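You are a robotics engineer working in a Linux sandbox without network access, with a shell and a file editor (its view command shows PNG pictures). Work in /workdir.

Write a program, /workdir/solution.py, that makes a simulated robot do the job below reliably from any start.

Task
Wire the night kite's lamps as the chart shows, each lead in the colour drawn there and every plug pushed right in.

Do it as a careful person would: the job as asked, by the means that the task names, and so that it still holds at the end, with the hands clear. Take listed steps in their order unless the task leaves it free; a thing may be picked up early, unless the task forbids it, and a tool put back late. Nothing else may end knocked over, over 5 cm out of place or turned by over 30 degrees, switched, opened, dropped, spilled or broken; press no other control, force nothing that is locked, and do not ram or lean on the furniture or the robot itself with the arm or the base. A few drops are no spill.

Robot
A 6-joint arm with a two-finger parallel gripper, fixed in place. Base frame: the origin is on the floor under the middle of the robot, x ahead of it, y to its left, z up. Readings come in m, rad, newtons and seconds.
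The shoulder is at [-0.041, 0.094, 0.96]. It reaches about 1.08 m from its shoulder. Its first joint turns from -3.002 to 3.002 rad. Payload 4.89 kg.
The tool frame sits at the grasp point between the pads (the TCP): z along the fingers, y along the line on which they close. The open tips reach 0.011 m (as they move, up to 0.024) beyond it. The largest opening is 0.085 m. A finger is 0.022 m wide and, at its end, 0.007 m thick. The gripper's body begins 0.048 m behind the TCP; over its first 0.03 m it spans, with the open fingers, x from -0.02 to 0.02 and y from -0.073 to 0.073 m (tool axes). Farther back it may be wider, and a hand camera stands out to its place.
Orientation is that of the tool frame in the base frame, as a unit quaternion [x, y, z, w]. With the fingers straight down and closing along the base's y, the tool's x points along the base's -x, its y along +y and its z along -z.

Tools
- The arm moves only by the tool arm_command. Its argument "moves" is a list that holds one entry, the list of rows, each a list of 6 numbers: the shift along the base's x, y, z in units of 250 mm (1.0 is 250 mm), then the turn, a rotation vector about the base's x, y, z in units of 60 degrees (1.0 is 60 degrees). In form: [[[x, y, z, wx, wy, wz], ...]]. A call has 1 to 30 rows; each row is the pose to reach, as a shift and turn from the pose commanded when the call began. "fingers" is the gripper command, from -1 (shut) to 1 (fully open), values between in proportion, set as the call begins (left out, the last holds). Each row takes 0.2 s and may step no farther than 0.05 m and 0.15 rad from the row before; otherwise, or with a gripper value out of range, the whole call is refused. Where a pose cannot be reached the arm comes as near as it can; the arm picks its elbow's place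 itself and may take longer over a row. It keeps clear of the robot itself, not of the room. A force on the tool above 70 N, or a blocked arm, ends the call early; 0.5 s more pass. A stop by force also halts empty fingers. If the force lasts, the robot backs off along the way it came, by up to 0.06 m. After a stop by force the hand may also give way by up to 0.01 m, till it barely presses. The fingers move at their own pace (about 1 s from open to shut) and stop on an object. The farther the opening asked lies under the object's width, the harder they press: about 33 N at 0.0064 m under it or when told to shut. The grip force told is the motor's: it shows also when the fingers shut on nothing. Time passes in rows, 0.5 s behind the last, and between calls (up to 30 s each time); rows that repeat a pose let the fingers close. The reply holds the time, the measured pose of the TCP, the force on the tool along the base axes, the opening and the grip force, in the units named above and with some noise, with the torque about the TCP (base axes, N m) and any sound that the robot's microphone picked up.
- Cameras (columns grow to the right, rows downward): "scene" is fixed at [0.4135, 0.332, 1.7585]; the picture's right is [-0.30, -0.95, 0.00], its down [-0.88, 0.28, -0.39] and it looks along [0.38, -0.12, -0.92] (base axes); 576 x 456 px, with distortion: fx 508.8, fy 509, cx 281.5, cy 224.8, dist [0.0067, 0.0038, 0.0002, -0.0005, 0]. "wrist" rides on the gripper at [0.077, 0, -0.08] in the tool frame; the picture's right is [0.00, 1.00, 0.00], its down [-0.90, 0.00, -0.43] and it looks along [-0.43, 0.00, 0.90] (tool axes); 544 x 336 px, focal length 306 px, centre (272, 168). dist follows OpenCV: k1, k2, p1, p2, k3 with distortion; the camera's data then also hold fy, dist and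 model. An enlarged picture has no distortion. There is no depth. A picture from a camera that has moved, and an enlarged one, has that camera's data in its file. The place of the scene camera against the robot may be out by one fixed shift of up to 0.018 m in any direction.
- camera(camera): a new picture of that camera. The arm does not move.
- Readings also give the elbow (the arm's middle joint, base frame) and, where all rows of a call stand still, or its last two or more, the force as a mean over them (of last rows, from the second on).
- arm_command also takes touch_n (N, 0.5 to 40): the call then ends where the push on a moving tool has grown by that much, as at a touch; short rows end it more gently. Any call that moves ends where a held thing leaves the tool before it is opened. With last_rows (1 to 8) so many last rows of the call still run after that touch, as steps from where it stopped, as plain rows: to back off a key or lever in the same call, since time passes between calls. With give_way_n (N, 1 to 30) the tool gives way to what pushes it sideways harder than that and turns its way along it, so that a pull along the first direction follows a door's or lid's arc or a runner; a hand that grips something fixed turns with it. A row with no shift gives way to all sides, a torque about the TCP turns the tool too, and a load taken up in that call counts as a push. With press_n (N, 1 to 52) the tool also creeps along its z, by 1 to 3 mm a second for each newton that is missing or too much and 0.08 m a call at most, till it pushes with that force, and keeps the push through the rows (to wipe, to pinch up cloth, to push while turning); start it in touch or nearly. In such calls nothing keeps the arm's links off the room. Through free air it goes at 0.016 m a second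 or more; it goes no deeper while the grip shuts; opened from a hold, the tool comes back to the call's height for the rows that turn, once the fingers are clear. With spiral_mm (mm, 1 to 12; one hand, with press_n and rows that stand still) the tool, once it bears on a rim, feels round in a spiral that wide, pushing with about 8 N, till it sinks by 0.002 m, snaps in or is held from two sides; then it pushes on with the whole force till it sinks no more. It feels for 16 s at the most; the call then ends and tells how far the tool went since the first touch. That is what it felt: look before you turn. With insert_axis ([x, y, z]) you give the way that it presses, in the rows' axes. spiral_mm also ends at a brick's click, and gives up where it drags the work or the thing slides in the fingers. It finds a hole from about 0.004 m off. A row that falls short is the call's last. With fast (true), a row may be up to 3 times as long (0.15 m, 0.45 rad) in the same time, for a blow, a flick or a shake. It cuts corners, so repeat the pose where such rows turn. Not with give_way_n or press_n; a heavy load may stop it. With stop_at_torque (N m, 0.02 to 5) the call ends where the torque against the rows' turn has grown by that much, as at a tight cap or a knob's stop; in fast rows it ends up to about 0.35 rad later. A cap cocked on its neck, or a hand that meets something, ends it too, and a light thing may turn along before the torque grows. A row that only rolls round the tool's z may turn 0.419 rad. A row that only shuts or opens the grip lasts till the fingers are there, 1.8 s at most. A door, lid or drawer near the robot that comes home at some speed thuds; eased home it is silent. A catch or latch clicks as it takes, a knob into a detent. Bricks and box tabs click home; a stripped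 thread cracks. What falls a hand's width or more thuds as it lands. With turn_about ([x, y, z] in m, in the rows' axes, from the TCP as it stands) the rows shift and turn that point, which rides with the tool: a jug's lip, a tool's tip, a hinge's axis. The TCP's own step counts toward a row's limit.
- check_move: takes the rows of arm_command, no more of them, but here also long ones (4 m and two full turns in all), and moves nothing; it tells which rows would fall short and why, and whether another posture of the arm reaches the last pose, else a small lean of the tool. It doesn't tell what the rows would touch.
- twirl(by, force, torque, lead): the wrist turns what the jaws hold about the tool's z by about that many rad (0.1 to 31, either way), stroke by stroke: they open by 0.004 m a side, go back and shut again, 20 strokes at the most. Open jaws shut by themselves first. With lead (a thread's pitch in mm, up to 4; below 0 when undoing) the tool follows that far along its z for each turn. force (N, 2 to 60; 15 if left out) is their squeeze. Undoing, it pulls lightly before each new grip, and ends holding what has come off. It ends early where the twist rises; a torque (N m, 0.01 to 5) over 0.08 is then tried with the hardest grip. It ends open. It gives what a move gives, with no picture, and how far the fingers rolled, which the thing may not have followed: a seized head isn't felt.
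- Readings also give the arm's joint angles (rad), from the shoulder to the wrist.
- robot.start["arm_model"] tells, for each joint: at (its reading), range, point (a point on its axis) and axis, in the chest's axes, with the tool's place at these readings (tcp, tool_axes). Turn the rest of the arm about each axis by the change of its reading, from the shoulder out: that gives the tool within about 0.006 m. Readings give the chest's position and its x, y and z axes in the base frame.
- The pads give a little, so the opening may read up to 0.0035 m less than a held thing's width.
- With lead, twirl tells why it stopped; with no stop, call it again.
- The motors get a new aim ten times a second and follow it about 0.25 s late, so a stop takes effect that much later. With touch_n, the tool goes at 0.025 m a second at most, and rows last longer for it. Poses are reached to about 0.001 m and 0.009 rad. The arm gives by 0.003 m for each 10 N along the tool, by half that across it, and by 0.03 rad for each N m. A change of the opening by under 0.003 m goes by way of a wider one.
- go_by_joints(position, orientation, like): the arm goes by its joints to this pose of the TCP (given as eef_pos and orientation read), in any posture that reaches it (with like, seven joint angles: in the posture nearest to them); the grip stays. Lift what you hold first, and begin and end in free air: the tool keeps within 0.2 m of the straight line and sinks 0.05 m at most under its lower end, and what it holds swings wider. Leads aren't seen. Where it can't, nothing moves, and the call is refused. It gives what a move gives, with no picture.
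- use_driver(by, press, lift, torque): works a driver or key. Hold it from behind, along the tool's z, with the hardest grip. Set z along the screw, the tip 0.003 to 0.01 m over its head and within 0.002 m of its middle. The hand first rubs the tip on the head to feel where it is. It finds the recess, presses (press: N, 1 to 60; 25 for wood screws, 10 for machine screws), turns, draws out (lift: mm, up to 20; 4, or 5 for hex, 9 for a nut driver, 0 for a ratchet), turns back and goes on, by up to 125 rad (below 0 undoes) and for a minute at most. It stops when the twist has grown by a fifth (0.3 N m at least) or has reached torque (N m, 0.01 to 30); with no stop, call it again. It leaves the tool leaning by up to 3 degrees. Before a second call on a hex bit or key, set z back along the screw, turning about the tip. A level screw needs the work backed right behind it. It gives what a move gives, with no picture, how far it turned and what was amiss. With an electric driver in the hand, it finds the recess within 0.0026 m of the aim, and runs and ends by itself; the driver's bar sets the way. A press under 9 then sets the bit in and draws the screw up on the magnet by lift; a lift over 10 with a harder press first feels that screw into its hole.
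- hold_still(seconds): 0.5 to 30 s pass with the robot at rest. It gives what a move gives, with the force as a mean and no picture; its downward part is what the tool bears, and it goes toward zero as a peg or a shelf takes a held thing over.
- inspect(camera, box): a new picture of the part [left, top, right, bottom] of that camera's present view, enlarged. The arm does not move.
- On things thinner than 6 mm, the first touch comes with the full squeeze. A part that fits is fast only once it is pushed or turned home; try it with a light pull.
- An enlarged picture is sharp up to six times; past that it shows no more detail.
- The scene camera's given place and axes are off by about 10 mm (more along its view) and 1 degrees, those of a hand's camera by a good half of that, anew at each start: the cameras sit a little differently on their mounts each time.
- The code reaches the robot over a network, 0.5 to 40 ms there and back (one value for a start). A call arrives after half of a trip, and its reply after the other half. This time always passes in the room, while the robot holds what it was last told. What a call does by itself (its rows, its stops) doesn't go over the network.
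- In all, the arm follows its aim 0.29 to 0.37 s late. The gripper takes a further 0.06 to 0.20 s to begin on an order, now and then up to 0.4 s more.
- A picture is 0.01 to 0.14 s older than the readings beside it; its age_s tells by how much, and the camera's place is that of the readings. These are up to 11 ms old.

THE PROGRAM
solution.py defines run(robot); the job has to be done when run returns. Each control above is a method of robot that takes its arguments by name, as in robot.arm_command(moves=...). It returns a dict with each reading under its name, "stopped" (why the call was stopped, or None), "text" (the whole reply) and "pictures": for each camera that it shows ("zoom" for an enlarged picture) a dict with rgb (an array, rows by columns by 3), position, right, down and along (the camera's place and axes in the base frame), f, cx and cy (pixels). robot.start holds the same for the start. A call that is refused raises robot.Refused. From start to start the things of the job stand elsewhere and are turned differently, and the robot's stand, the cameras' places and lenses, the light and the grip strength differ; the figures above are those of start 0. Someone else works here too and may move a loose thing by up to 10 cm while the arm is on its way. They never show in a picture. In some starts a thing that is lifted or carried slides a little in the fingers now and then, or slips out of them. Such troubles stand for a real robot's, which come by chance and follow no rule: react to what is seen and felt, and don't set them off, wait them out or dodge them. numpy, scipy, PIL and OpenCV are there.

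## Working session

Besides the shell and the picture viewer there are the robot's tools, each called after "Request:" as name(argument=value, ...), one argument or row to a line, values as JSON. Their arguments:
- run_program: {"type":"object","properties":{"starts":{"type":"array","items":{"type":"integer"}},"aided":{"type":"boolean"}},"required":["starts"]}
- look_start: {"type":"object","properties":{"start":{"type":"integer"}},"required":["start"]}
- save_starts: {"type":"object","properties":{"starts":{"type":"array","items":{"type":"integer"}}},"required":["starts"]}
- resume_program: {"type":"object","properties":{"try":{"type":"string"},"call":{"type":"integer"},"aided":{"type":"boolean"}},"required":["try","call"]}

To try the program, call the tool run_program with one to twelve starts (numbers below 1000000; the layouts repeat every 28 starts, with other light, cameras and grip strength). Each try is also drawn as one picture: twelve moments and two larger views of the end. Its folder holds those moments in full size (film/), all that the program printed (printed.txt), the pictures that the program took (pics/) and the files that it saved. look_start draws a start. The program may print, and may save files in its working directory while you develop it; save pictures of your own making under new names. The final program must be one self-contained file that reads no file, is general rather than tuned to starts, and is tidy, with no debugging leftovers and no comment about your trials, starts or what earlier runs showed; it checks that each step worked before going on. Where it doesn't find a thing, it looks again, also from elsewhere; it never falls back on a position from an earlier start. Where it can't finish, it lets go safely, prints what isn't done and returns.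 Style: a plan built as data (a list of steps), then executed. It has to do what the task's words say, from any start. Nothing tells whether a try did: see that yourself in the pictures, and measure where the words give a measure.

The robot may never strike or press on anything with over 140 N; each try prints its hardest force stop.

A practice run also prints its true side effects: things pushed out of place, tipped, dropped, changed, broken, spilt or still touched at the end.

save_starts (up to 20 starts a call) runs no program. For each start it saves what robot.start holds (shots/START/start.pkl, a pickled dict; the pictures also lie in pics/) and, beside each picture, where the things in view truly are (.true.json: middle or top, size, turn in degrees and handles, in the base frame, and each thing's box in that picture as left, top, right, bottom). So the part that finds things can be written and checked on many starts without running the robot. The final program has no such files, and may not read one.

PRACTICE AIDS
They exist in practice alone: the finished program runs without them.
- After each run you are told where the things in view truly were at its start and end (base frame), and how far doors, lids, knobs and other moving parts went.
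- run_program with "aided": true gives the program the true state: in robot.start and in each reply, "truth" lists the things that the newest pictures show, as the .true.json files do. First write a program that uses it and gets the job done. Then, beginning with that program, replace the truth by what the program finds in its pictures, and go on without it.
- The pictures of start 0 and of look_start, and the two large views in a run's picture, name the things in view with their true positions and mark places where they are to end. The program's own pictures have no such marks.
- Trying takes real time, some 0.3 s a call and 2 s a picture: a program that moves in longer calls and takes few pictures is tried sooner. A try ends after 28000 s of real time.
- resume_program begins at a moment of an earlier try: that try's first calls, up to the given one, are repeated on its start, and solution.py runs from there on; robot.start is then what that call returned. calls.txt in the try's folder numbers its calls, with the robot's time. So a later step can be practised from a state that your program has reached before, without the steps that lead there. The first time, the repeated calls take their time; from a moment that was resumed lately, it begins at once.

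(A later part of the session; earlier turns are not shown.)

```bash
cd /workdir && wc -l parts/* && cat parts/60_worker.py
```

```text
  181 parts/10_geometry.py
   50 parts/15_hand.py
   99 parts/20_kite.py
  177 parts/30_plugs.py
   70 parts/35_chart.py
  181 parts/40_world.py
  369 parts/45_planning.py
   60 parts/50_arm.py
  136 parts/55_eyes.py
  461 parts/60_worker.py
   64 parts/70_plan.py
 1848 total


# ---------------------------------------------------------------- getting about and finding things

class Scout:
    """Moves the hand round what is known to be there, and looks."""

    def __init__(self, robot):
        self.robot = robot
        self.arm = Arm(robot)
        self.eyes = Eyes(robot, self.arm)
        self.world, self.held, self.least_opening, self.tried_spots = None, None, 0.0, []

    def move(self, rows, opening=None, **options):
        stopped = self.arm.follow(rows, opening, **options)
        if self.held and (self.arm.opening < self.least_opening or "left the tool" in str(stopped)):
            raise Trouble("the lead slipped in the fingers")
        if stopped:
            raise Trouble(f"the arm stopped: {stopped}")

    def travel(self, goal, opening=None, rest=2, load=NO_LOAD, **style):
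        if self.world is None:
            rows = rows_along(swept(self.arm.aim, goal))
        else:
            widest = max(self.arm.opening, opening or 0)
            rows = route(self.world.obstacles(), self.arm.aim, goal, widest, load, **style)
        self.move(rows + [goal] * rest, opening)

    def view_from_afar(self, target, distance, slants, yaw=0.0, opening=None, over_fingers=0.0):
        """Takes the camera to the first pose within reach; tells whether there was one."""
        for slant in slants:
            pose = looking_at(target, distance, yaw, np.radians(slant), over_fingers)
            if joints_for(*pose) is not None:
                self.travel(pose, opening)
                return True
        return False

    def find_kite(self):
        scene = self.robot.camera(camera="scene")["pictures"]["scene"]
        rough = find_sail(View(scene, scene["position"], camera_axes(scene)))
        around = [USUAL_TABLE_HEIGHT * UP + 0.7 * heading(angle) for angle in np.radians([20, -25, 65, 0, 45])]
        for target in ([rough.origin] if rough else []) + around:
            if self.view_from_afar(target, 0.5, range(15, 50, 5), opening=FULL_OPENING):
                rough = find_sail(self.eyes.view(self.eyes.shoot()))
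                kite = rough and self.measure_kite(rough)
                if kite:
                    self.world = World(kite)
                    return
        raise Trouble("the kite was not found")

    def measure_kite(self, rough):
        if not self.view_from_afar(rough.to_base([0, 0, 0.02]), 0.33, range(10, 40, 5), rough.yaw):
            return None
        shots = [self.eyes.shoot()]
        view = self.eyes.view(shots[0])
        self.eyes.gains = white_balance(view)
        kite = find_sockets(view, find_sail(view) or rough)
        if kite is None:
            return None
        middle = kite.to_base([-0.03, 0, 0.02])
        for distance, yaw, slant in [(0.26, 70, 25), (0.24, 0, 45), (0.26, -70, 25), (0.2, 0, 10)]:
            if self.view_from_afar(middle, distance, [slant, slant + 10], kite.yaw + np.radians(yaw)):
                shots.append(self.eyes.shoot())
        return self.eyes.calibrate(shots, kite)

    def study_chart(self):
        kite = self.world.kite
        for side, distance in [(0, 0.5), (0, 0.42), (0.15, 0.55), (-0.15, 0.55)]:
            if self.view_from_afar(kite.to_base([0.27, side, 0.17]), distance, (62, 55, 48), kite.yaw):
                chart = find_chart(self.eyes.view(self.eyes.shoot()), kite)
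                leads = chart and read_chart(self.eyes.look(chart.drawn([-0.01, 0]), 0.27), chart)
                if leads:
                    self.world.chart = np.float32(chart.height_at(self.world.grid))
                    return leads
        raise Trouble("the chart could not be read")

    def survey(self, colour, aside=0.0):
        """Looks over the whole table, notes the loose leads, and returns what may be loose plugs of one colour."""
        world, kite = self.world, self.world.kite
        if not self.view_from_afar(kite.to_base([0.06, aside, 0]), 0.62, range(5, 50, 5), kite.yaw, 0, 0.08):
            return []
        view = self.eyes.look_wide()
        world.note_table(view)
        world.note_leads([view])
        grid = kite.to_base(plane_grid(np.arange(-0.25, 0.5, 0.001), np.arange(-0.66, 0.66, 0.001), PLUG_RADIUS))
        ground = cv2.erode(np.uint8(world.table | (cv2.dilate(world.fittings, disc(3)) > 0)), disc(3))
        found = [search_plug([view], colour, blob) for blob in blobs(view, colour, grid) if ground[world.cell(blob)]]
        found = [fit_plug([view], plug, LYING_FLAT) for plug in found if plug.match > 0.4]
        for plug in found:
            plug.match -= 0.25 * world.has_lookalike(view, plug.centre)
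        return distinct(found, least=0.42)

    def doubt(self, plug):
        """What speaks against a plug seen from afar: a poor fit, and earlier tries at that place."""
        tries = sum(flat_distance(plug.centre, spot) < 0.01 for spot in self.tried_spots)
        return 100 * ramp(plug.match, 0.72, 0.45) + 45 * tries

    def search(self, colour, wanted):
        """Surveys the table from one place after another, till a wanted plug shows clearly."""
        found = []
        for aside in (0, -0.25, 0.25):
            found += filter(wanted, self.survey(colour, aside))
            if any(self.doubt(plug) < 50 for plug in found):
                break
        if not found:
            raise Trouble(f"no loose {colour} plug was found")
        return distinct(found, least=0)

    def look_from_two_sides(self, plug, span):
        views = []
        for pose in stereo_pair(self.world.obstacles(), plug, self.arm.aim, 0.025):
            self.travel(pose, 0.025)
            views.append(self.eyes.look(plug.centre, span))
        self.world.note_leads(views)
        return views

    def look_closely(self, rough, radius, wanted=lambda plug: True):
        """The loose plug of that colour near a rough place, measured from two sides."""
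        self.tried_spots.append(rough.centre)
        for _ in range(3):
            views = self.look_from_two_sides(rough, min(0.08 + 1.3 * radius, 0.17))
            found = list(filter(wanted, self.plugs_near(views, rough, radius)))
            if not found:
                raise Trouble(f"the {rough.colour} plug is not where it was expected")
            plug = min(found, key=lambda plug: flat_distance(plug.centre, rough.centre) - 0.01 * plug.axis @ rough.axis)
            as_expected = np.linalg.norm(plug.centre - rough.centre) < 0.006 and plug.axis @ rough.axis > 0.95
            if as_expected or well_seen(plug, views):
                break
            rough, radius = plug, 0.03
        return self.settled(views, plug)

    def plugs_near(self, views, rough, radius):
        world, found = self.world, []
        offsets = np.arange(-radius - 0.03, radius + 0.03, 0.001)
        grid = np.r_[rough.centre[:2], world.kite.table + PLUG_RADIUS] + plane_grid(offsets, offsets, 0)
        rises, tilts = np.arange(0, 0.06, 0.003), np.radians([0, 25, -25, -50, -75])
        for order in (views, views[::-1]):
            for blob in blobs(order[0], rough.colour, grid):
                plug = search_plug(order, rough.colour, blob, rises, tilts)
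                is_new = all(np.linalg.norm(plug.centre - other.centre) > 0.01 for other in found)
                if plug.match > 0.55 and world.may_lie(plug) and is_new:
                    found.append(fit_plug(views, plug, [FREE] * 5))
        return [plug for plug in distinct(found)
                if world.may_lie(plug) and flat_distance(plug.centre, rough.centre) < radius]

    def settled(self, views, plug):
        """A plug that seems to lie flat on the bare table is fitted again as lying so."""
        level = self.world.kite.table + PLUG_RADIUS
        on_kite = self.world.fittings[self.world.cell(plug.centre)] > 0
        if plug.centre[2] - level > 0.0015 or abs(plug.axis[2]) > 0.12 or on_kite:
            return plug
        flat = Plug(plug.colour, np.r_[plug.centre[:2], level], heading(bearing(plug.axis)))
        return fit_plug(views, flat, LYING_FLAT)

    def seat_from_here(self, socket):
        """How far the socket's plug stands proud: endless if the socket is empty, None if it can't be seen."""
        spot = self.world.kite.socket(socket)
        back = camera_place(self.arm.pose) - spot
        if np.linalg.norm(back) > 0.34 or unit(back)[2] > 0.8 or not self.eyes.has_in_view(spot):
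            return None
        view = self.eyes.look(spot + 0.005 * UP, 0.07)
        rise, clearness = foot_height(view, spot)
        if clearness > 0.2 and -0.002 < rise < PLUG_HALF - BODY_HALF:
            return rise
        return np.inf if find_ring(view, spot, 0.001) is not None else None

    def look_at_seat(self, socket):
        """The same from several sides, till one look finds the plug right in or two agree that it isn't."""
        rises, poses = [], None
        for _ in range(5):
            rise = self.seat_from_here(socket)
            rises += [] if rise is None else [rise]
            if len(rises) == 2 or (rises and rises[0] < 0.6 * PROUD):
                break
            if poses is None:
                poses = viewpoints(self.world.obstacles(), self.world.kite.socket(socket), 0.25, self.arm.opening,
                                   slants=(42, 55))
            here = camera_place(self.arm.aim)
            poses = [(cost, pose) for cost, pose in poses if np.linalg.norm(camera_place(pose) - here) > 0.08]
            if not poses:
                break
            self.travel(min(poses, key=lambda option: option[0] + effort(self.arm.aim, option[1]))[1])
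        if len(rises) == 2 and np.isinf(rises).sum() == 1:
            return min(rises)
        return np.mean(rises) if rises else None


# ---------------------------------------------------------------- handling the leads

class Worker(Scout):
    def __init__(self, robot):
        super().__init__(robot)
        self.way_back, self.anchor, self.seat_yaws, self.landings = [], None, {}, defaultdict(list)
        self.checked, self.parked, self.mishaps, self.lying = set(), False, Counter(), []

    def pick(self, plug, grasp):
        """Takes a last look from close by, and grasps the plug if it has stayed where it was."""
        self.travel(backed_off(grasp.pose), grasp.opening)
        view = self.eyes.look(plug.centre, 0.07)
        above = UP if abs(plug.axis[2]) < 0.75 else unit(view.position - plug.centre)
        again = fit_plug([view], plug, LYING_FLAT, above)
        shift = again.centre - plug.centre
        if again.match < 0.6 or np.linalg.norm(shift) > 0.004 or again.axis @ plug.axis < 0.98:
            raise Trouble(f"the {plug.colour} plug is not as it was seen before")
        self.grasp(shifted(grasp.pose, shift), grasp.held)

    def grasp(self, pose, held, openings=ON_PLUG):
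        """Goes in from the stand-off and shuts the fingers; for a cable they first feel for the table."""
        self.checked, self.parked = set(), False
        self.arm.line_to(backed_off(pose, 0.015), 0.4)
        self.arm.line_to(pose, 0.1, rest=1, touch_n=6)
        if np.linalg.norm(self.arm.pose[0] - pose[0]) > 0.0035:
            raise Trouble("the fingers met something on their way to a lead")
        if openings == ON_CABLE:
            self.arm.line_to(shifted(pose, -0.006 * UP), 0.015, touch_n=3)
        self.arm.set_opening(0)
        if not openings[0] < self.arm.opening < openings[1]:
            raise Trouble(f"the grasp missed: the fingers shut to {self.arm.opening * 1000:.1f} mm")
        held = held.placed(pose).in_frame(self.arm.pose)
        self.held = Plug(held.colour, held.centre * [1, 0, 1], unit(held.axis * [1, 0, 1]))
        self.least_opening, self.way_back = openings[0], [pose]

    def hoist(self):
        """Lifts the held plug till its lead hangs free."""
        start, level = self.arm.aim, self.world.kite.table + LEAD_SPAN[self.held.colour] + 0.08
        clear = raised(start, start[0][2] + 0.04)
        goal = raised((start[0], aligning(start[1][:, 2], -UP) @ start[1]), level)
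        if start[0][2] < level - 0.05:
            self.move(rows_along(straight(start, clear), 0.3) + rows_along(swept(clear, goal), 0.6, smooth=True))

    def lay(self, rows):
        """Carries the hanging lead to the first of the rows, and lays it out along them."""
        if not rows:
            raise Trouble(f"there is no room to lay the {self.held.colour} lead down")
        self.travel(rows[0], rest=0, load=hanging_points(self.held, rows[0][1]), pace=0.8, smooth=True)
        self.move(rows[:1] * 5 + rows[1:] + rows[-1:])

    def push_down(self, socket, yaw):
        """Lowers the held plug along the socket's axis till it bears."""
        seated = self.world.seated(socket, self.held.colour)
        pose = seat_pose(self.held, seated, yaw)
        over = self.held.placed(self.arm.aim).centre[2] - seated.centre[2]
        self.arm.follow([shifted(pose, rise * UP) for rise in np.arange(over - 0.002, -0.011, -0.002)], touch_n=14)

    def push_home(self, socket, yaw):
        """Pushes the held plug into the socket under it till it snaps, feeling round for the hole if need be."""
        self.push_down(socket, yaw)
        if "snap" not in self.arm.heard:
            self.arm.follow([self.arm.aim] * 3, press_n=18, spiral_mm=8, insert_axis=[0, 0, -1])
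        if "snap" not in self.arm.heard:
            raise Trouble(f"the plug did not go into {socket}")
        self.world.plugged[socket], self.seat_yaws[socket] = self.held.colour, yaw

    def let_go(self, opening=RELEASE_OPENING):
        self.held, self.anchor = None, None
        self.arm.set_opening(opening)
        obstacles, ways = self.world.obstacles(), [backed_off(self.arm.aim, distance) for distance in (0.1, 0.08, 0.06)]
        clear = next((pose for pose in ways if np.isfinite(obstacles.cost(pose, opening))), backed_off(self.arm.aim))
        self.arm.line_to(clear, 0.3, rest=1)

    def find_trailing(self, anchor):
        """The free plug of the lead that is plugged into the anchor; it may have rolled a long way."""
        expected = self.world.trailing[anchor]

        def wanted(plug):
            return self.world.may_trail(anchor, plug) and not lies_among(plug, self.lying, 0.012)

        if self.mishaps[anchor] == 1:
            with suppress(Trouble):
                return self.look_closely(expected, 0.1, wanted)
        rough = min(self.search(expected.colour, wanted),
                    key=lambda plug: self.doubt(plug) + 50 * flat_distance(plug.centre, expected.centre))
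        return self.look_closely(rough, 0.06, wanted)

    def choose_loose_plug(self, colour):
        """The plug by which a loose lead is best picked up."""
        world = self.world
        plugs = self.search(colour, lambda plug: not lies_among(plug, world.trailing.values(), 0.04))
        self.lying, best, limit = [plug for plug in plugs if plug.match > 0.6], None, np.inf
        for plug in plugs:
            cost = self.doubt(plug) + 20 * (not world.lies_free(plug, plugs))
            if cost < limit:
                grasp, fits = choose_any_grasp(world.obstacles(plug), plug)
                cost += grasp.cost + 15 * (not fits) if grasp else 50
            if cost < limit:
                best, limit = plug, cost
        return best

    def note_taken(self, plug):
        lead = self.world.lead_of(plug)
        self.world.forget(plug.colour, lead)
        self.lying = [other for other in self.lying if not lead[self.world.cell(other.centre)]]

    def pick_cable(self, colour):
        """Picks a loose lead up by its cable."""
        world = self.world
        self.survey(colour)
        spots = [spot for spot in world.cable_spots(colour) if self.doubt(spot) == 0]
        rough, _ = choose_cable_grasp(world, spots)
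        self.tried_spots.append(rough.centre)
        self.look_from_two_sides(rough, 0.13)
        spots = [spot for spot in world.cable_spots(colour) if flat_distance(spot.centre, rough.centre) < 0.04]
        spot, grasp = choose_cable_grasp(world, spots)
        self.travel(backed_off(grasp.pose), grasp.opening)
        self.grasp(grasp.pose, grasp.held, ON_CABLE)
        self.note_taken(spot)

    def take_loose_lead(self, colour):
        """Picks up a loose lead as it must be held for plugging in; first lays it out elsewhere if need be."""
        self.mishaps[colour] += 1
        if self.mishaps[colour] % 3 == 0:
            self.pick_cable(colour)
            self.put_aside()
        for _ in range(3):
            plug = self.look_closely(self.choose_loose_plug(colour), 0.025)
            grasp, fits = choose_any_grasp(self.world.obstacles(plug), plug)
            if grasp:
                self.pick(plug, grasp)
                self.note_taken(plug)
            else:
                self.pick_cable(colour)
            if fits:
                del self.mishaps[colour]
                return
            self.put_aside()
        raise Trouble(f"the {colour} lead did not come to lie within reach")

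    def put_aside(self):
        """Lays the held lead out on a free part of the table."""
        self.hoist()
        self.lay(choose_strip(self.world, self.held, self.arm.aim))
        self.let_go(0.03)

    def grasp_standing(self, socket, rise=0.0):
        """Grasps a plug that stands in a socket, from the side it was put in from if that is still free."""
        plug = self.world.seated(socket, self.world.plugged[socket])
        plug.centre += rise * UP
        held = usual_grasp(Plug(plug.colour, np.zeros(3), heading(0)))[1]
        costs = seat_costs(self.world.obstacles(left_out=socket), held, plug)
        cost, yaw = choose_yaw({yaw: cost + 8 * self.mishaps[socket, yaw] for yaw, cost in costs.items()},
                               self.seat_yaws[socket])
        if np.isinf(cost):
            raise Trouble(f"the plug in {socket} can't be grasped")
        self.mishaps[socket, yaw] += 1
        pose = seat_pose(held, plug, yaw)
        self.travel(backed_off(pose, 0.07), RELEASE_OPENING)
        try:
            self.grasp(pose, held)
        finally:
            if self.arm.opening < ON_CABLE[0]:
                self.world.note_pulled_out(socket)
        return yaw

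    def unplug(self, socket):
        """Draws the only plug of a lead that is in out of its socket again, and keeps hold of it."""
        world = self.world
        self.grasp_standing(socket)
        del world.plugged[socket], world.trailing[socket], self.mishaps[socket]
        self.arm.line_to(shifted(self.arm.aim, HOVER * UP), 0.05)
        self.arm.heard_pop = False
        world.forget(self.held.colour, flat_distance(world.grid, self.arm.aim[0]) < LEAD_SPAN[self.held.colour])

    def plug_first_end(self, ends):
        """Puts the held plug into one of the sockets, laying its lead down on the way."""
        self.hoist()
        layout = choose_layout(self.world, self.held, ends, self.landings[ends])
        self.lay(layout and layout.rows)
        self.landings[ends].append(layout.trailing.centre)
        self.push_home(layout.first, layout.yaw)
        self.world.trailing[layout.first] = layout.trailing
        self.let_go()

    def plug_second_end(self, colour, anchor, socket):
        """Takes the plug that trails from the anchor's lead and puts it into the socket."""
        world = self.world
        self.mishaps[anchor] += 1
        plug = world.trailing[anchor] = self.find_trailing(anchor)
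        obstacles = world.obstacles(plug)
        grasp = choose_onward_grasp(obstacles, world, anchor, socket, plug)
        if grasp is None:
            self.mishaps[anchor] += 1
            raise Trouble(f"the {colour} lead's second plug can't be grasped")
        self.pick(plug, grasp)
        self.anchor = anchor
        world.forget(colour, world.lead_of(plug))
        costs = seat_costs(obstacles, self.held, world.seated(socket, colour))
        _, yaw, rows = finish(obstacles, world, anchor, socket, self.arm.aim, self.held, costs)
        self.way_back = rows[::-1] + self.way_back
        self.move(rows + rows[-1:], touch_n=TUG)
        self.push_home(socket, yaw)
        world.arches.add((anchor, socket))
        del world.trailing[anchor], self.mishaps[anchor]
        self.let_go()

    # ------------------------------------------------------------ the steps of the plan

    def wire(self, colour, *ends):
        """Wires one lead, from whatever state it is in."""
        world = self.world
        anchor = next((end for end in ends if end in world.plugged), None)
        if anchor is None:
            self.take_loose_lead(colour)
            self.plug_first_end(ends)
        elif self.mishaps[anchor] >= 3:
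            self.unplug(anchor)
            self.plug_first_end(ends)
        if not self.arm.heard_pop:
            anchor, socket = sorted(ends, key=lambda end: end not in world.plugged)
            self.plug_second_end(colour, anchor, socket)
            self.check(socket)

    def check(self, socket):
        """Makes sure that a plug is right in: pushes it if it stands proud, and notes if it is gone."""
        rise = self.look_at_seat(socket)
        if rise == np.inf:
            self.world.note_pulled_out(socket)
        elif rise is not None and rise > PROUD and self.mishaps[socket, "pushed"] < 2:
            self.mishaps[socket, "pushed"] += 1
            self.push_down(socket, self.grasp_standing(socket, rise))
            self.let_go()
        else:
            self.checked.add(socket)

    def check_all(self):
        for socket in [socket for socket in SOCKETS if socket in self.world.plugged]:
            self.check(socket)
        self.arm.heard_pop = False

    def park(self):
        """Takes the hand well away from the kite."""
        self.view_from_afar(self.world.kite.origin, 0.55, range(10, 50, 5), self.world.kite.yaw)
        self.parked = True

    def recover(self):
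        """Puts down what is in the fingers and takes the hand clear."""
        holds = self.held and self.arm.opening > ON_CABLE[0]
        try:
            if holds and self.anchor:
                self.put_back()
            elif holds:
                self.put_aside()
            elif self.anchor:
                self.world.trailing[self.anchor].centre[:2] = self.arm.aim[0][:2]
        except Trouble:
            self.lower()
        finally:
            self.let_go(max(self.arm.opening + 0.008, RELEASE_OPENING))

    def lower(self):
        """Takes a lead that is still in the fingers straight down, till the hand is just over what is beneath."""
        if self.held and self.arm.opening > ON_CABLE[0]:
            obstacles, opening = self.world.obstacles(), self.arm.opening + 0.008
            below = (shifted(self.arm.aim, -drop * UP) for drop in np.arange(0, 0.6, 0.01))
            rows = list(takewhile(lambda pose: np.isfinite(obstacles.cost(pose, opening)), below))
            self.arm.follow(rows[:-1], touch_n=6)

    def put_back(self):
        """Takes a tethered plug back to where it was picked up."""
        nearest = np.argmin([np.linalg.norm(position - self.arm.aim[0]) for position, _ in self.way_back[:-1]])
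        rows = [shifted(row, 0.004 * UP) for row in self.way_back[nearest:]]
        self.arm.follow(rows_along(straight(self.arm.aim, rows[0]), 0.2) + rows[1:])
```

```bash
cd /workdir && cat parts/45_planning.py && tail -30 runs/025_start79/log.txt | cut -c1-250
```

```text
# ---------------------------------------------------------------- choosing grasps and ways

GRIP_AT, HELD_OPENING, RELEASE_OPENING = -0.0055, 0.013, 0.021
ON_PLUG, ON_CABLE = (0.0105, 0.0142), (0.0007, 0.009)
STAND_OFF, HOVER, DRAG, SLACK, HOOK, SWING_RADIUS = 0.05, 0.017, 0.02, 0.012, 0.027, 0.065
ROW_SHIFT, ROW_TURN, ROWS_PER_CALL = 0.045, 0.135, 30
TUG = 4


def straight(start, end):
    """A leg, that is the pose as a function of progress, along a straight line."""
    turn = turn_between(start[1], end[1])
    return lambda s: (start[0] + s * (end[0] - start[0]), rotation(s * turn) @ start[1])


def swept(start, end):
    """A leg on which all joints turn evenly."""
    first, last = joints_for(*start, strict=False), joints_for(*end, strict=False)
    slip = start[0] - tool_pose(first)[0]

    def pose(s):
        position, axes = tool_pose(first + s * (last - first))
        return position + (1 - s) * slip, axes
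    return pose


def rows_along(leg, pace=1.0, smooth=False):
    """Poses along a leg, each within one row's step of the one before.

    Smooth rows start and end slowly, and come to rest wherever a call will have to end.
    """
    marks = np.linspace(0, 1, 25)
    poses = [leg(s) for s in marks]
    steps = [max(np.linalg.norm(b[0] - a[0]) / ROW_SHIFT, np.linalg.norm(turn_between(a[1], b[1])) / ROW_TURN, 1e-6)
             for a, b in zip(poses, poses[1:])]
    travelled = np.r_[0, np.cumsum(steps)]
    least = travelled[-1] / pace
    if smooth:
        parts = int(np.ceil(1.6 * least / (ROWS_PER_CALL - 4)))
        count = int(np.ceil(1.6 * least / parts)) + 2
        eased = (1 - np.cos(np.pi * np.arange(1, count + 1) / count)) / 2
        shares = (np.arange(parts)[:, None] + eased).ravel() / parts
    else:
        shares = np.arange(1, np.ceil(least) + 1) / np.ceil(least)
    return [leg(s) for s in np.interp(shares * travelled[-1], travelled, marks)]


def backed_off(pose, distance=STAND_OFF):
    return pose[0] - distance * pose[1][:, 2], pose[1]


def shifted(pose, shift):
    return pose[0] + shift, pose[1]


def raised(pose, level):
    """The pose lifted to a level at least, and drawn in as far as the arm needs it."""
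    position, inward = np.r_[pose[0][:2], max(pose[0][2], level)], -heading(bearing(pose[0] - SHOULDER))
    for pull in np.arange(0, 0.4, 0.01):
        if joints_for(position + pull * inward, pose[1], strict=False)[2] > 0.45:
            break
    return position + pull * inward, pose[1]


def detours(kite, start, goal):
    """Lists of poses to go by: none, higher and higher ones, then along the table's near edge."""
    yield []
    for level in kite.table + np.array([0.16, 0.3, 0.43]):
        up, down = raised(start, level), raised(goal, level)
        yield from ([down], [up], [up, down])
    sides = kite.to_kite([start[0], goal[0]])[:, 1]
    for shares in ([0.5], [0.15, 0.85]):
        lane = [(kite.to_base([-0.12, np.interp(s, [0, 1], sides), 0]), swept(start, goal)(s)[1]) for s in shares]
        yield [raised(pose, kite.table + 0.38) for pose in (start, *lane, goal)]


def route(obstacles, start, goal, opening, load=NO_LOAD, **style):
    """The cheapest of a few ways between two poses, as rows."""
    best, found = np.inf, None
    for vias in detours(obstacles.kite, start, goal):
        stops = [start, *vias, goal]
        rows = [row for a, b in zip(stops, stops[1:]) for row in rows_along(swept(a, b), **style)]
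        cost = 0.3 * len(rows) + sum(obstacles.cost(row, opening, load) for row in rows[1:-1])
        if cost < best:
            best, found = cost, rows
        if best < 0.3 * len(rows) + 1:
            break
    if found is None:
        raise Trouble("there is no free way for the hand")
    return found


@dataclass
class Grasp:
    pose: tuple
    opening: float
    held: Plug
    cost: float


def grasp_of(plug, slant, skew, roll, depth, flip):
    """The tool's pose, and the plug as it will then be held; the fingers slant towards the pin."""
    normal = rotation(roll * plug.axis) @ plug.normal()
    along = rotation(skew * normal) @ plug.axis
    z, x = np.cos(slant) * along - np.sin(slant) * normal, np.sin(slant) * along + np.cos(slant) * normal
    side, upright = np.copysign(1, np.cos(slant)), ramp(np.sin(slant), 0.77, 0.99)
    grip_at = side * GRIP_AT * (1 - upright)
    corner = plug.at(grip_at) - depth * normal - side * FINGER_HALF_WIDTH * upright * along
    pose = corner - FINGER_TIP * z + side * FINGER_HALF_WIDTH * x, np.array([flip * x, flip * np.cross(z, x), z]).T
    return pose, Plug(plug.colour, plug.at(grip_at) - grip_at * along, along).in_frame(pose)


def grasp_choices(plug, to_insert):
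    """Ways to grasp a plug, with what speaks against each, the best first."""
    slants, flips, widest_skew = [(40, 0), (45, 0.3), (35, 1), (49, 1.5)], [(1, 0)], 30
    if not to_insert:
        slants = [(90 + lean, abs(lean) / 30) for lean in (0, 15, -15, 30, -30, 40, -40, 50, -50, 55, -55)]
        flips, widest_skew = [(1, 0), (-1, 0)], 40
    skews, rolls = [(skew, abs(skew) / 10) for skew in range(-widest_skew, widest_skew + 1, 10)], [(0, 0)]
    if abs(plug.axis[2]) > 0.75:
        skews, rolls = [(0, 0)], [(roll, 0) for roll in range(0, 360, 15)]
    depths, gaps = [(0.0053, 0), (0.004, 1.5), (0.0028, 4)], [(0.025, 0), (0.02, 1.2), (0.017, 4)]
    return sorted((sum(price for _, price in choices), [value for value, _ in choices])
                  for choices in product(slants, skews, rolls, depths, gaps, flips))


def choose_grasp(obstacles, plug, to_insert=True, then=lambda pose, held: 0, limit=np.inf):
    """The cheapest grasp under the limit, or None; then tells the cost of going on from a grasp."""
    best = None
    for price, (slant, skew, roll, depth, gap, flip) in grasp_choices(plug, to_insert):
        if price >= limit:
            break
        pose, held = grasp_of(plug, *np.radians([slant, skew, roll]), depth, flip)
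        opening = gap + abs(skew) * 0.0004
        for distance, weight in ((0, 1), (0.015, 0.33), (STAND_OFF, 0.33)):
            price += weight * obstacles.cost(backed_off(pose, distance), opening) if price < limit else 0
        price += obstacles.cost(pose, HELD_OPENING) / 4 if price < limit else 0
        price += then(pose, held) if price < limit else 0
        if price < limit:
            best, limit = Grasp(pose, opening, held, price), price
    return best


def choose_any_grasp(obstacles, plug):
    """A grasp or None, and whether it holds the plug as it must be held for plugging in."""
    fitting = choose_grasp(obstacles, plug, limit=14)
    return fitting or choose_grasp(obstacles, plug, to_insert=False, limit=30), fitting is not None


def choose_cable_grasp(world, spots):
    """The best of the spots on a cable, and its grasp: near a plug, the other plug will come to lie apart."""
    obstacles, best, limit = world.obstacles(), None, 30
    for spot in spots:
        bodies = world.grid[cv2.erode(np.uint8(world.loose[spot.colour]), disc(2)) > 0]
        price = 100 * abs(flat_distance(bodies, spot.centre).min(initial=0.14) - 0.035)
        grasp = choose_grasp(obstacles, spot, to_insert=False, limit=min(limit - price, 12))
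        if grasp:
            best, limit = (spot, grasp), price + grasp.cost
    if best is None:
        raise Trouble("no cable lies so that it can be grasped")
    return best


def seat_pose(held, seated, yaw):
    """The tool's pose that puts the held plug home, the fingers pointing along yaw."""
    axes = hand(0, -np.radians(40))
    axes = rot_z(yaw) @ aligning(axes @ held.axis, -UP) @ axes
    return seated.centre - axes @ held.centre, axes


def seat_costs(obstacles, held, seated):
    """What each yaw of the hand costs at a socket."""
    costs = {}
    for yaw in np.radians(np.arange(-130, 131, 10)):
        pose = seat_pose(held, seated, yaw)
        there, leaving = (obstacles.cost(place, RELEASE_OPENING) for place in (pose, backed_off(pose)))
        costs[yaw] = there + leaving / 2 + abs(yaw) / 2
    return costs


def choose_yaw(costs, cable_way):
    """Cost and yaw: the fingers should point the way the cable goes, or it may loop round them."""
    return min((cost + 18 * ramp(abs(wrap(yaw - cable_way)), 0.6, 2.2) ** 2, yaw) for yaw, cost in costs.items())


def landing_distance(colour):
    """How far from the socket the other plug comes to lie when a lead is drawn over the table."""
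    return LEAD_SPAN[colour] - 0.067


def hanging_tip(held, axes):
    """From the held plug's middle to the pin of the other one, when the lead hangs free."""
    axis = axes @ held.axis
    lean = heading(bearing(-axis - 0.3 * axes[:, 0]))
    return HOOK * lean - PLUG_HALF * axis * [1, 1, 0] - (LEAD_SPAN[held.colour] - 0.007 - 0.052 * max(-axis[2], 0)) * UP


def hanging_points(held, axes):
    tip = axes @ held.centre + hanging_tip(held, axes)
    return np.array([tip + rise * UP + 0.015 * heading(a) for rise in (0, 0.05, 0.1) for a in (0, 2.1, 4.2)])


def strip_costs(world):
    """A function that tells what speaks against drawing a plug along a strip of the table."""
    rooms = [cv2.distanceTransform(np.uint8(cells), cv2.DIST_L2, 3) * CELL
             for cells in (world.table & (world.fittings == 0), sum(world.loose.values()) == 0)]

    def cost(start, end):
        room, free = (apart[world.cell(np.linspace(start, end, 24))] for apart in rooms)
        return (30 * ramp(room, 0.012, 0).mean() + 3 * ramp(room.min(), 0.03, 0.005)
                + 14 * ramp(free, 0.03, 0.005).mean() + 4 * ramp(free.min(), 0.02, 0.005))
    return cost


def skim(obstacles, held, line, axes):
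    """Rows along a line, lifted so that they only sink and the hand and its plug clear all; None if blocked."""
    points = np.vstack([hand_points(HELD_OPENING), held.at(BODY_HALF), held.at(PLUG_HALF)]) @ axes.T
    lifts = np.array([obstacles.depths(position + points)[2] for position in line])
    heights = np.maximum.accumulate((line[:, 2] + np.maximum(lifts, np.r_[0, lifts[:-1]]))[::-1])[::-1]
    rows = [(np.r_[position[:2], height], axes) for position, height in zip(line, heights)]
    return rows + rows_along(straight(rows[-1], (line[-1], axes)), 0.3) if lifts.max() < 0.07 else None


def within_reach(rows):
    return all(joints_for(*row) is not None for row in rows)


def drape(obstacles, held, goal, way, distance, slack=0.0):
    """Rows that set a hanging lead down and draw it to the goal, so that it trails the given way; None if blocked.

    To leave slack in the cable, they draw it that much too far and come back.
    """
    offset = goal[1] @ held.centre
    touch = goal[0] + offset + (distance + PLUG_HALF + DRAG) * heading(way)
    top = np.r_[touch[:2], obstacles.kite.table] - hanging_tip(held, goal[1]) - offset
    line = np.linspace(top, goal[0] - slack * heading(way), 17)
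    line = np.vstack([line, np.linspace(line[-1], goal[0], 3 if slack else 0)])
    rows = within_reach([(top + 0.03 * UP, goal[1])]) and skim(obstacles, held, line, goal[1])
    rows = rows and [shifted(rows[0], rise * UP) for rise in (0.03, 0.022, 0.011)] + rows
    return rows if rows and within_reach(rows) else None


def orbit(held, start, goal, anchor):
    """A leg that takes a tethered plug up, round its lead's other end and down, and the angle of that swing.

    The other end stays in front of the fingers, and the cable nearly straight, so that it can't sag and catch.
    """
    first, last = held.placed(start).centre - anchor, held.placed(goal).centre - anchor
    turning = swept(start, goal)
    yaws = np.unwrap([bearing(turning(s)[1][:, 1]) for s in np.linspace(0, 1, 21)])
    swing = yaws[-1] - yaws[0] + wrap(bearing(last) - bearing(first) - yaws[-1] + yaws[0])
    radii = [np.hypot(*first[:2]), SWING_RADIUS, SWING_RADIUS, np.hypot(*last[:2])]

    def pose(s):
        axes, out = turning(ramp(s, 0.15, 0.8))[1], np.interp(s, [0.03, 0.3, 0.72, 0.88], radii)
        tether = LEAD_SPAN[held.colour] - 0.072 - 0.035 * max(-(axes @ held.axis)[2], 0)
        level = np.sqrt(max(tether ** 2 - out ** 2, 0.05 ** 2))
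        height = np.interp(s, [0, 0.2, 0.82, 1], [first[2], level, level, last[2]])
        centre = anchor + out * heading(bearing(first) + swing * ramp(s, 0.2, 0.8)) + height * UP
        return centre - axes @ held.centre, axes
    return pose, swing


def covers_socket(world, anchor, way):
    """Whether a cable that is swung round its anchor passes over a free socket beside it, and so may stay there."""
    free = np.array([world.kite.socket(name) for name in SOCKETS if name not in world.plugged])
    beside = free[abs(flat_distance(free, anchor) - 0.025) < 0.015]
    return any((distance_to_segment(beside, anchor, point) < 0.008).any() for point in way)


def finish(obstacles, world, anchor, socket, pose, held, costs):
    """Cost, yaw and rows for taking a tethered plug from its grasp to just over its socket."""
    seated, anchor = world.seated(socket, held.colour), world.seated(anchor, held.colour).centre
    cost, yaw = choose_yaw(costs, bearing(anchor - seated.centre))
    leg, swing = orbit(held, pose, shifted(seat_pose(held, seated, yaw), HOVER * UP), anchor)
    rows = rows_along(leg, 0.7, smooth=True)
    worst = max(obstacles.cost(row, HELD_OPENING) for row in rows[3:-3]) if within_reach(rows) else np.inf
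    cost += abs(swing) + 15 * covers_socket(world, anchor, [held.placed(row).centre for row in rows])
    return cost + min(worst, 4) / 2 if np.isfinite(worst) else np.inf, yaw, rows


def choose_onward_grasp(obstacles, world, anchor, socket, plug):
    """The grasp of a tethered plug from which it is best taken on to its socket, or None."""
    costs = seat_costs(obstacles, usual_grasp(plug)[1], world.seated(socket, plug.colour))
    least = choose_yaw(costs, bearing(world.kite.socket(anchor) - world.kite.socket(socket)))[0]
    return choose_grasp(obstacles, plug, limit=45 - least,
                        then=lambda pose, held: finish(obstacles, world, anchor, socket, pose, held, costs)[0] - least)


@dataclass
class Layout:
    """Which socket gets the first plug, at which yaw of the hand, and where the other plug is to lie meanwhile."""
    first: str
    second: str
    yaw: float
    trailing: Plug
    cost: float
    rows: list = None


def choose_layout(world, held, ends, tried):
    """The layout that makes both plugs easiest to put in, or None; it shuns spots that have been tried."""
    colour, strip_cost, before, options = held.colour, strip_costs(world), world.obstacles(), []
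    aloft = cv2.blur(world.cables_aloft(), (21, 21))
    for first, second in (ends, ends[::-1]):
        after, seated = world.obstacles(also_plugged=[first]), world.seated(first, colour)
        first_costs = seat_costs(before, held, seated)
        second_costs = seat_costs(after, held, world.seated(second, colour))
        least = choose_yaw(second_costs, bearing(seated.centre - world.kite.socket(second)))[0]
        for way in np.radians(np.arange(-180, 180, 7.5)):
            spot = np.r_[seated.centre[:2], world.kite.table + PLUG_RADIUS] + landing_distance(colour) * heading(way)
            trailing = Plug(colour, spot, heading(way))
            cost, yaw = choose_yaw(first_costs, way)
            cost += strip_cost(trailing.at(-0.03), trailing.at(PLUG_HALF + DRAG))
            cost += 10 * sum(flat_distance(spot, earlier) < 0.07 for earlier in tried)
            cost += 80 * aloft[world.cell(np.linspace(seated.centre + 0.03 * trailing.axis, spot, 20))].mean()
            options.append((cost + least, Layout(first, second, yaw, trailing, cost), after, second_costs))
    best, limit = None, 80
    for bound, layout, after, second_costs in sorted(options, key=lambda option: option[0]):
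        if bound >= limit - 1:
            break
        goal = shifted(seat_pose(held, world.seated(layout.first, colour), layout.yaw), HOVER * UP)
        layout.rows = drape(before, held, goal, bearing(layout.trailing.axis), landing_distance(colour), SLACK)
        if not layout.rows or np.isinf(before.cost(layout.rows[0], HELD_OPENING, hanging_points(held, goal[1]))):
            continue
        layout.cost += 60 * (layout.rows[16][0][2] - goal[0][2] - 0.03)
        grasp = choose_grasp(after, layout.trailing, limit=min(limit - bound, 14))
        if grasp:
            onward = finish(after, world, layout.first, layout.second, grasp.pose, grasp.held, second_costs)[0]
            layout.cost += grasp.cost + onward
            if layout.cost < limit:
                best, limit = layout, layout.cost
    return best


def usual_grasp(plug):
    return grasp_of(plug, np.radians(40), 0, 0, 0.0053, 1)


def choose_strip(world, held, pose):
    """Rows that lay a lead out on a free strip of the table, where its trailing plug is easy to take; or None."""
    strip_cost, obstacles, options = strip_costs(world), world.obstacles(), []
    lying, span = held.placed(pose), LEAD_SPAN[held.colour] - 0.012
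    for x, y in product(np.arange(-0.15, 0.16, 0.03), np.arange(-0.54, 0.55, 0.03)):
        end = world.kite.to_base([x, y, PLUG_RADIUS + 0.003])
        if not world.table[world.cell(end)]:
            continue
        for off in np.radians([-45, -30, -15, 0, 15, 30, 45]):
            way = bearing(end - SHOULDER) + off
            trailing = Plug(held.colour, end + span * heading(way) - 0.003 * UP, heading(way))
            cost = strip_cost(end - 0.03 * trailing.axis, trailing.at(PLUG_HALF + DRAG + 0.01))
            options.append((cost + abs(abs(off) - 0.4) + 2 * flat_distance(end, lying.centre), end, way, trailing))
    flat = aligning(lying.axis, heading(bearing(lying.axis))) @ pose[1]
    for cost, end, way, trailing in sorted(options, key=lambda option: option[0]):
        if cost > 20:
            break
        if obstacles.cost(usual_grasp(trailing)[0], 0.025) > 6.5:
            continue
        for turn in np.radians([0, 30, -30, 60, -60]):
            axes = rot_z(way + np.pi + turn - bearing(lying.axis)) @ flat
            goal = end - axes @ held.centre, axes
            rows = obstacles.cost(goal, 0.03) < 4 and drape(obstacles, held, goal, way, span)
            if rows and np.isfinite(obstacles.cost(rows[0], HELD_OPENING, hanging_points(held, axes))):
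                if choose_grasp(obstacles, trailing, limit=5):
                    return rows
                break
    return None
   #39 plug_first_end -> landed [-11.0 -3.8 0.8]
   #43 look_closely -> red [24.4 205.5 6.5] az109 el-0 m0.88 err [0.2 0.3 -0.7] moved along [-10.7] aside [-4.0] daz27
   #49 pick -> phi40 yaw-71 open25 cost2.3 w0.0128 grip25.1
   #53 push_home -> BATTERY yaw80 off [-0.0 0.3 -0.6]
   #57 look_at_seat -> BATTERY rise -0.2 err [0.3 0.1 0.2]
#57 t136 r138 wire ('white', 'A', 'left IN')
   #62 survey -> w[117.9 264.6] w[159.3 257.9] w[-109.3 -284.3] w[-151.2 -286.4] w[32.9 -130.6] w[32.6 130.4] w[-95.9 -184.7] w[-85.6 -192.7]
   #66 look_closely -> white [-108.6 -283.4 6.5] az93 el0 m0.85 err [-0.1 -0.2 0.3] moved along [0.9] aside [-0.7] daz-1
   #71 pick -> phi40 yaw-87 open25 cost0.7 w0.0132 grip25.0
   layout A yaw70 way38 cost8.6
   #76 push_home -> A yaw70 off [0.4 -0.1 -0.0]
   #79 plug_first_end -> landed [1.6 -59.7 5.8]
!! #87 look_closely: the white plug is not where it was expected
   #93 survey -> w[117.4 264.3] w[158.9 257.8] w[32.7 -130.8] w[-95.3 -181.5] w[-85.9 -193.4] w[32.4 130.6]
   #98 survey -> w[118.4 264.5] w[159.9 258.1] w[147.4 -89.0] w[28.6 126.7] w[27.5 -122.6]
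!! #102 look_closely: the white plug is not where it was expected
#103 t237 r265 recover held=False anchor=None w=0.0246
#106 t243 r268 wire ('white', 'A', 'left IN')
   #111 survey -> w[117.4 264.4] w[158.9 257.9] w[58.7 -120.4] w[32.7 -131.0] w[-95.9 -184.9] w[26.8 124.0] w[-86.3 -192.5]
   #115 look_closely -> white [58.3 -119.2 10.6] az-105 el-11 m0.77 err [0.3 -0.5 1.4] moved along [-1.0] aside [-0.7] daz2
!! #120 pick: the grasp missed: the fingers shut to 15.2 mm
#121 t280 r303 recover held=False anchor=None w=0.0152
#124 t284 r307 wire ('white', 'A', 'left IN')
   #129 survey -> w[117.4 264.5] w[158.9 257.9] w[59.5 -120.1] w[32.4 -131.0] w[32.2 130.2] w[-95.3 -181.3] w[-86.5 -187.9]
   #133 look_closely -> white [59.6 -118.7 9.6] az-107 el-8 m0.77 err [-0.4 -1.0 0.3] moved along [-1.3] aside [-0.3] daz2
   #138 pick -> phi45 yaw56 open33 cost25.9 w0.014 grip24.7
variant hi-80 None 26.100000000000023 [-0.6, 0.3, -0.1]
      #147 heard=None row 21 touch F=[0.4, 0.0, 0.6] w=0.0127 
back stopped in row 21: the force on the tool changed by as much as was asked; the commanded pose now lies on the row's line, as far along as the tool got
END real 408 in calls 309 sim 380.9 plugged 3 troubles 3
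```

```bash
cd /workdir && python3 - <<'E'
import cv2, numpy as np, os
names=["hi-80","hi-60","hi10","hi-80back","old-80","old10"]
rows=[]
for s in [67,70,72,74,83,79]:
    r=[]
    for n in names:
        p=f"runs/025_start{s}/var_{n}.jpg"
        im=cv2.resize(cv2.imread(p),(330,330)) if os.path.exists(p) else np.zeros((330,330,3),np.uint8)
        cv2.putText(im,f"{s} {n}",(4,18),0,.6,(0,255,0),2); r.append(im)
    rows.append(np.hstack(r))
cv2.imwrite("v/a.png",np.vstack(rows[:3])); cv2.imwrite("v/b.png",np.vstack(rows[3:]))
E
```

```text
(no output)
```

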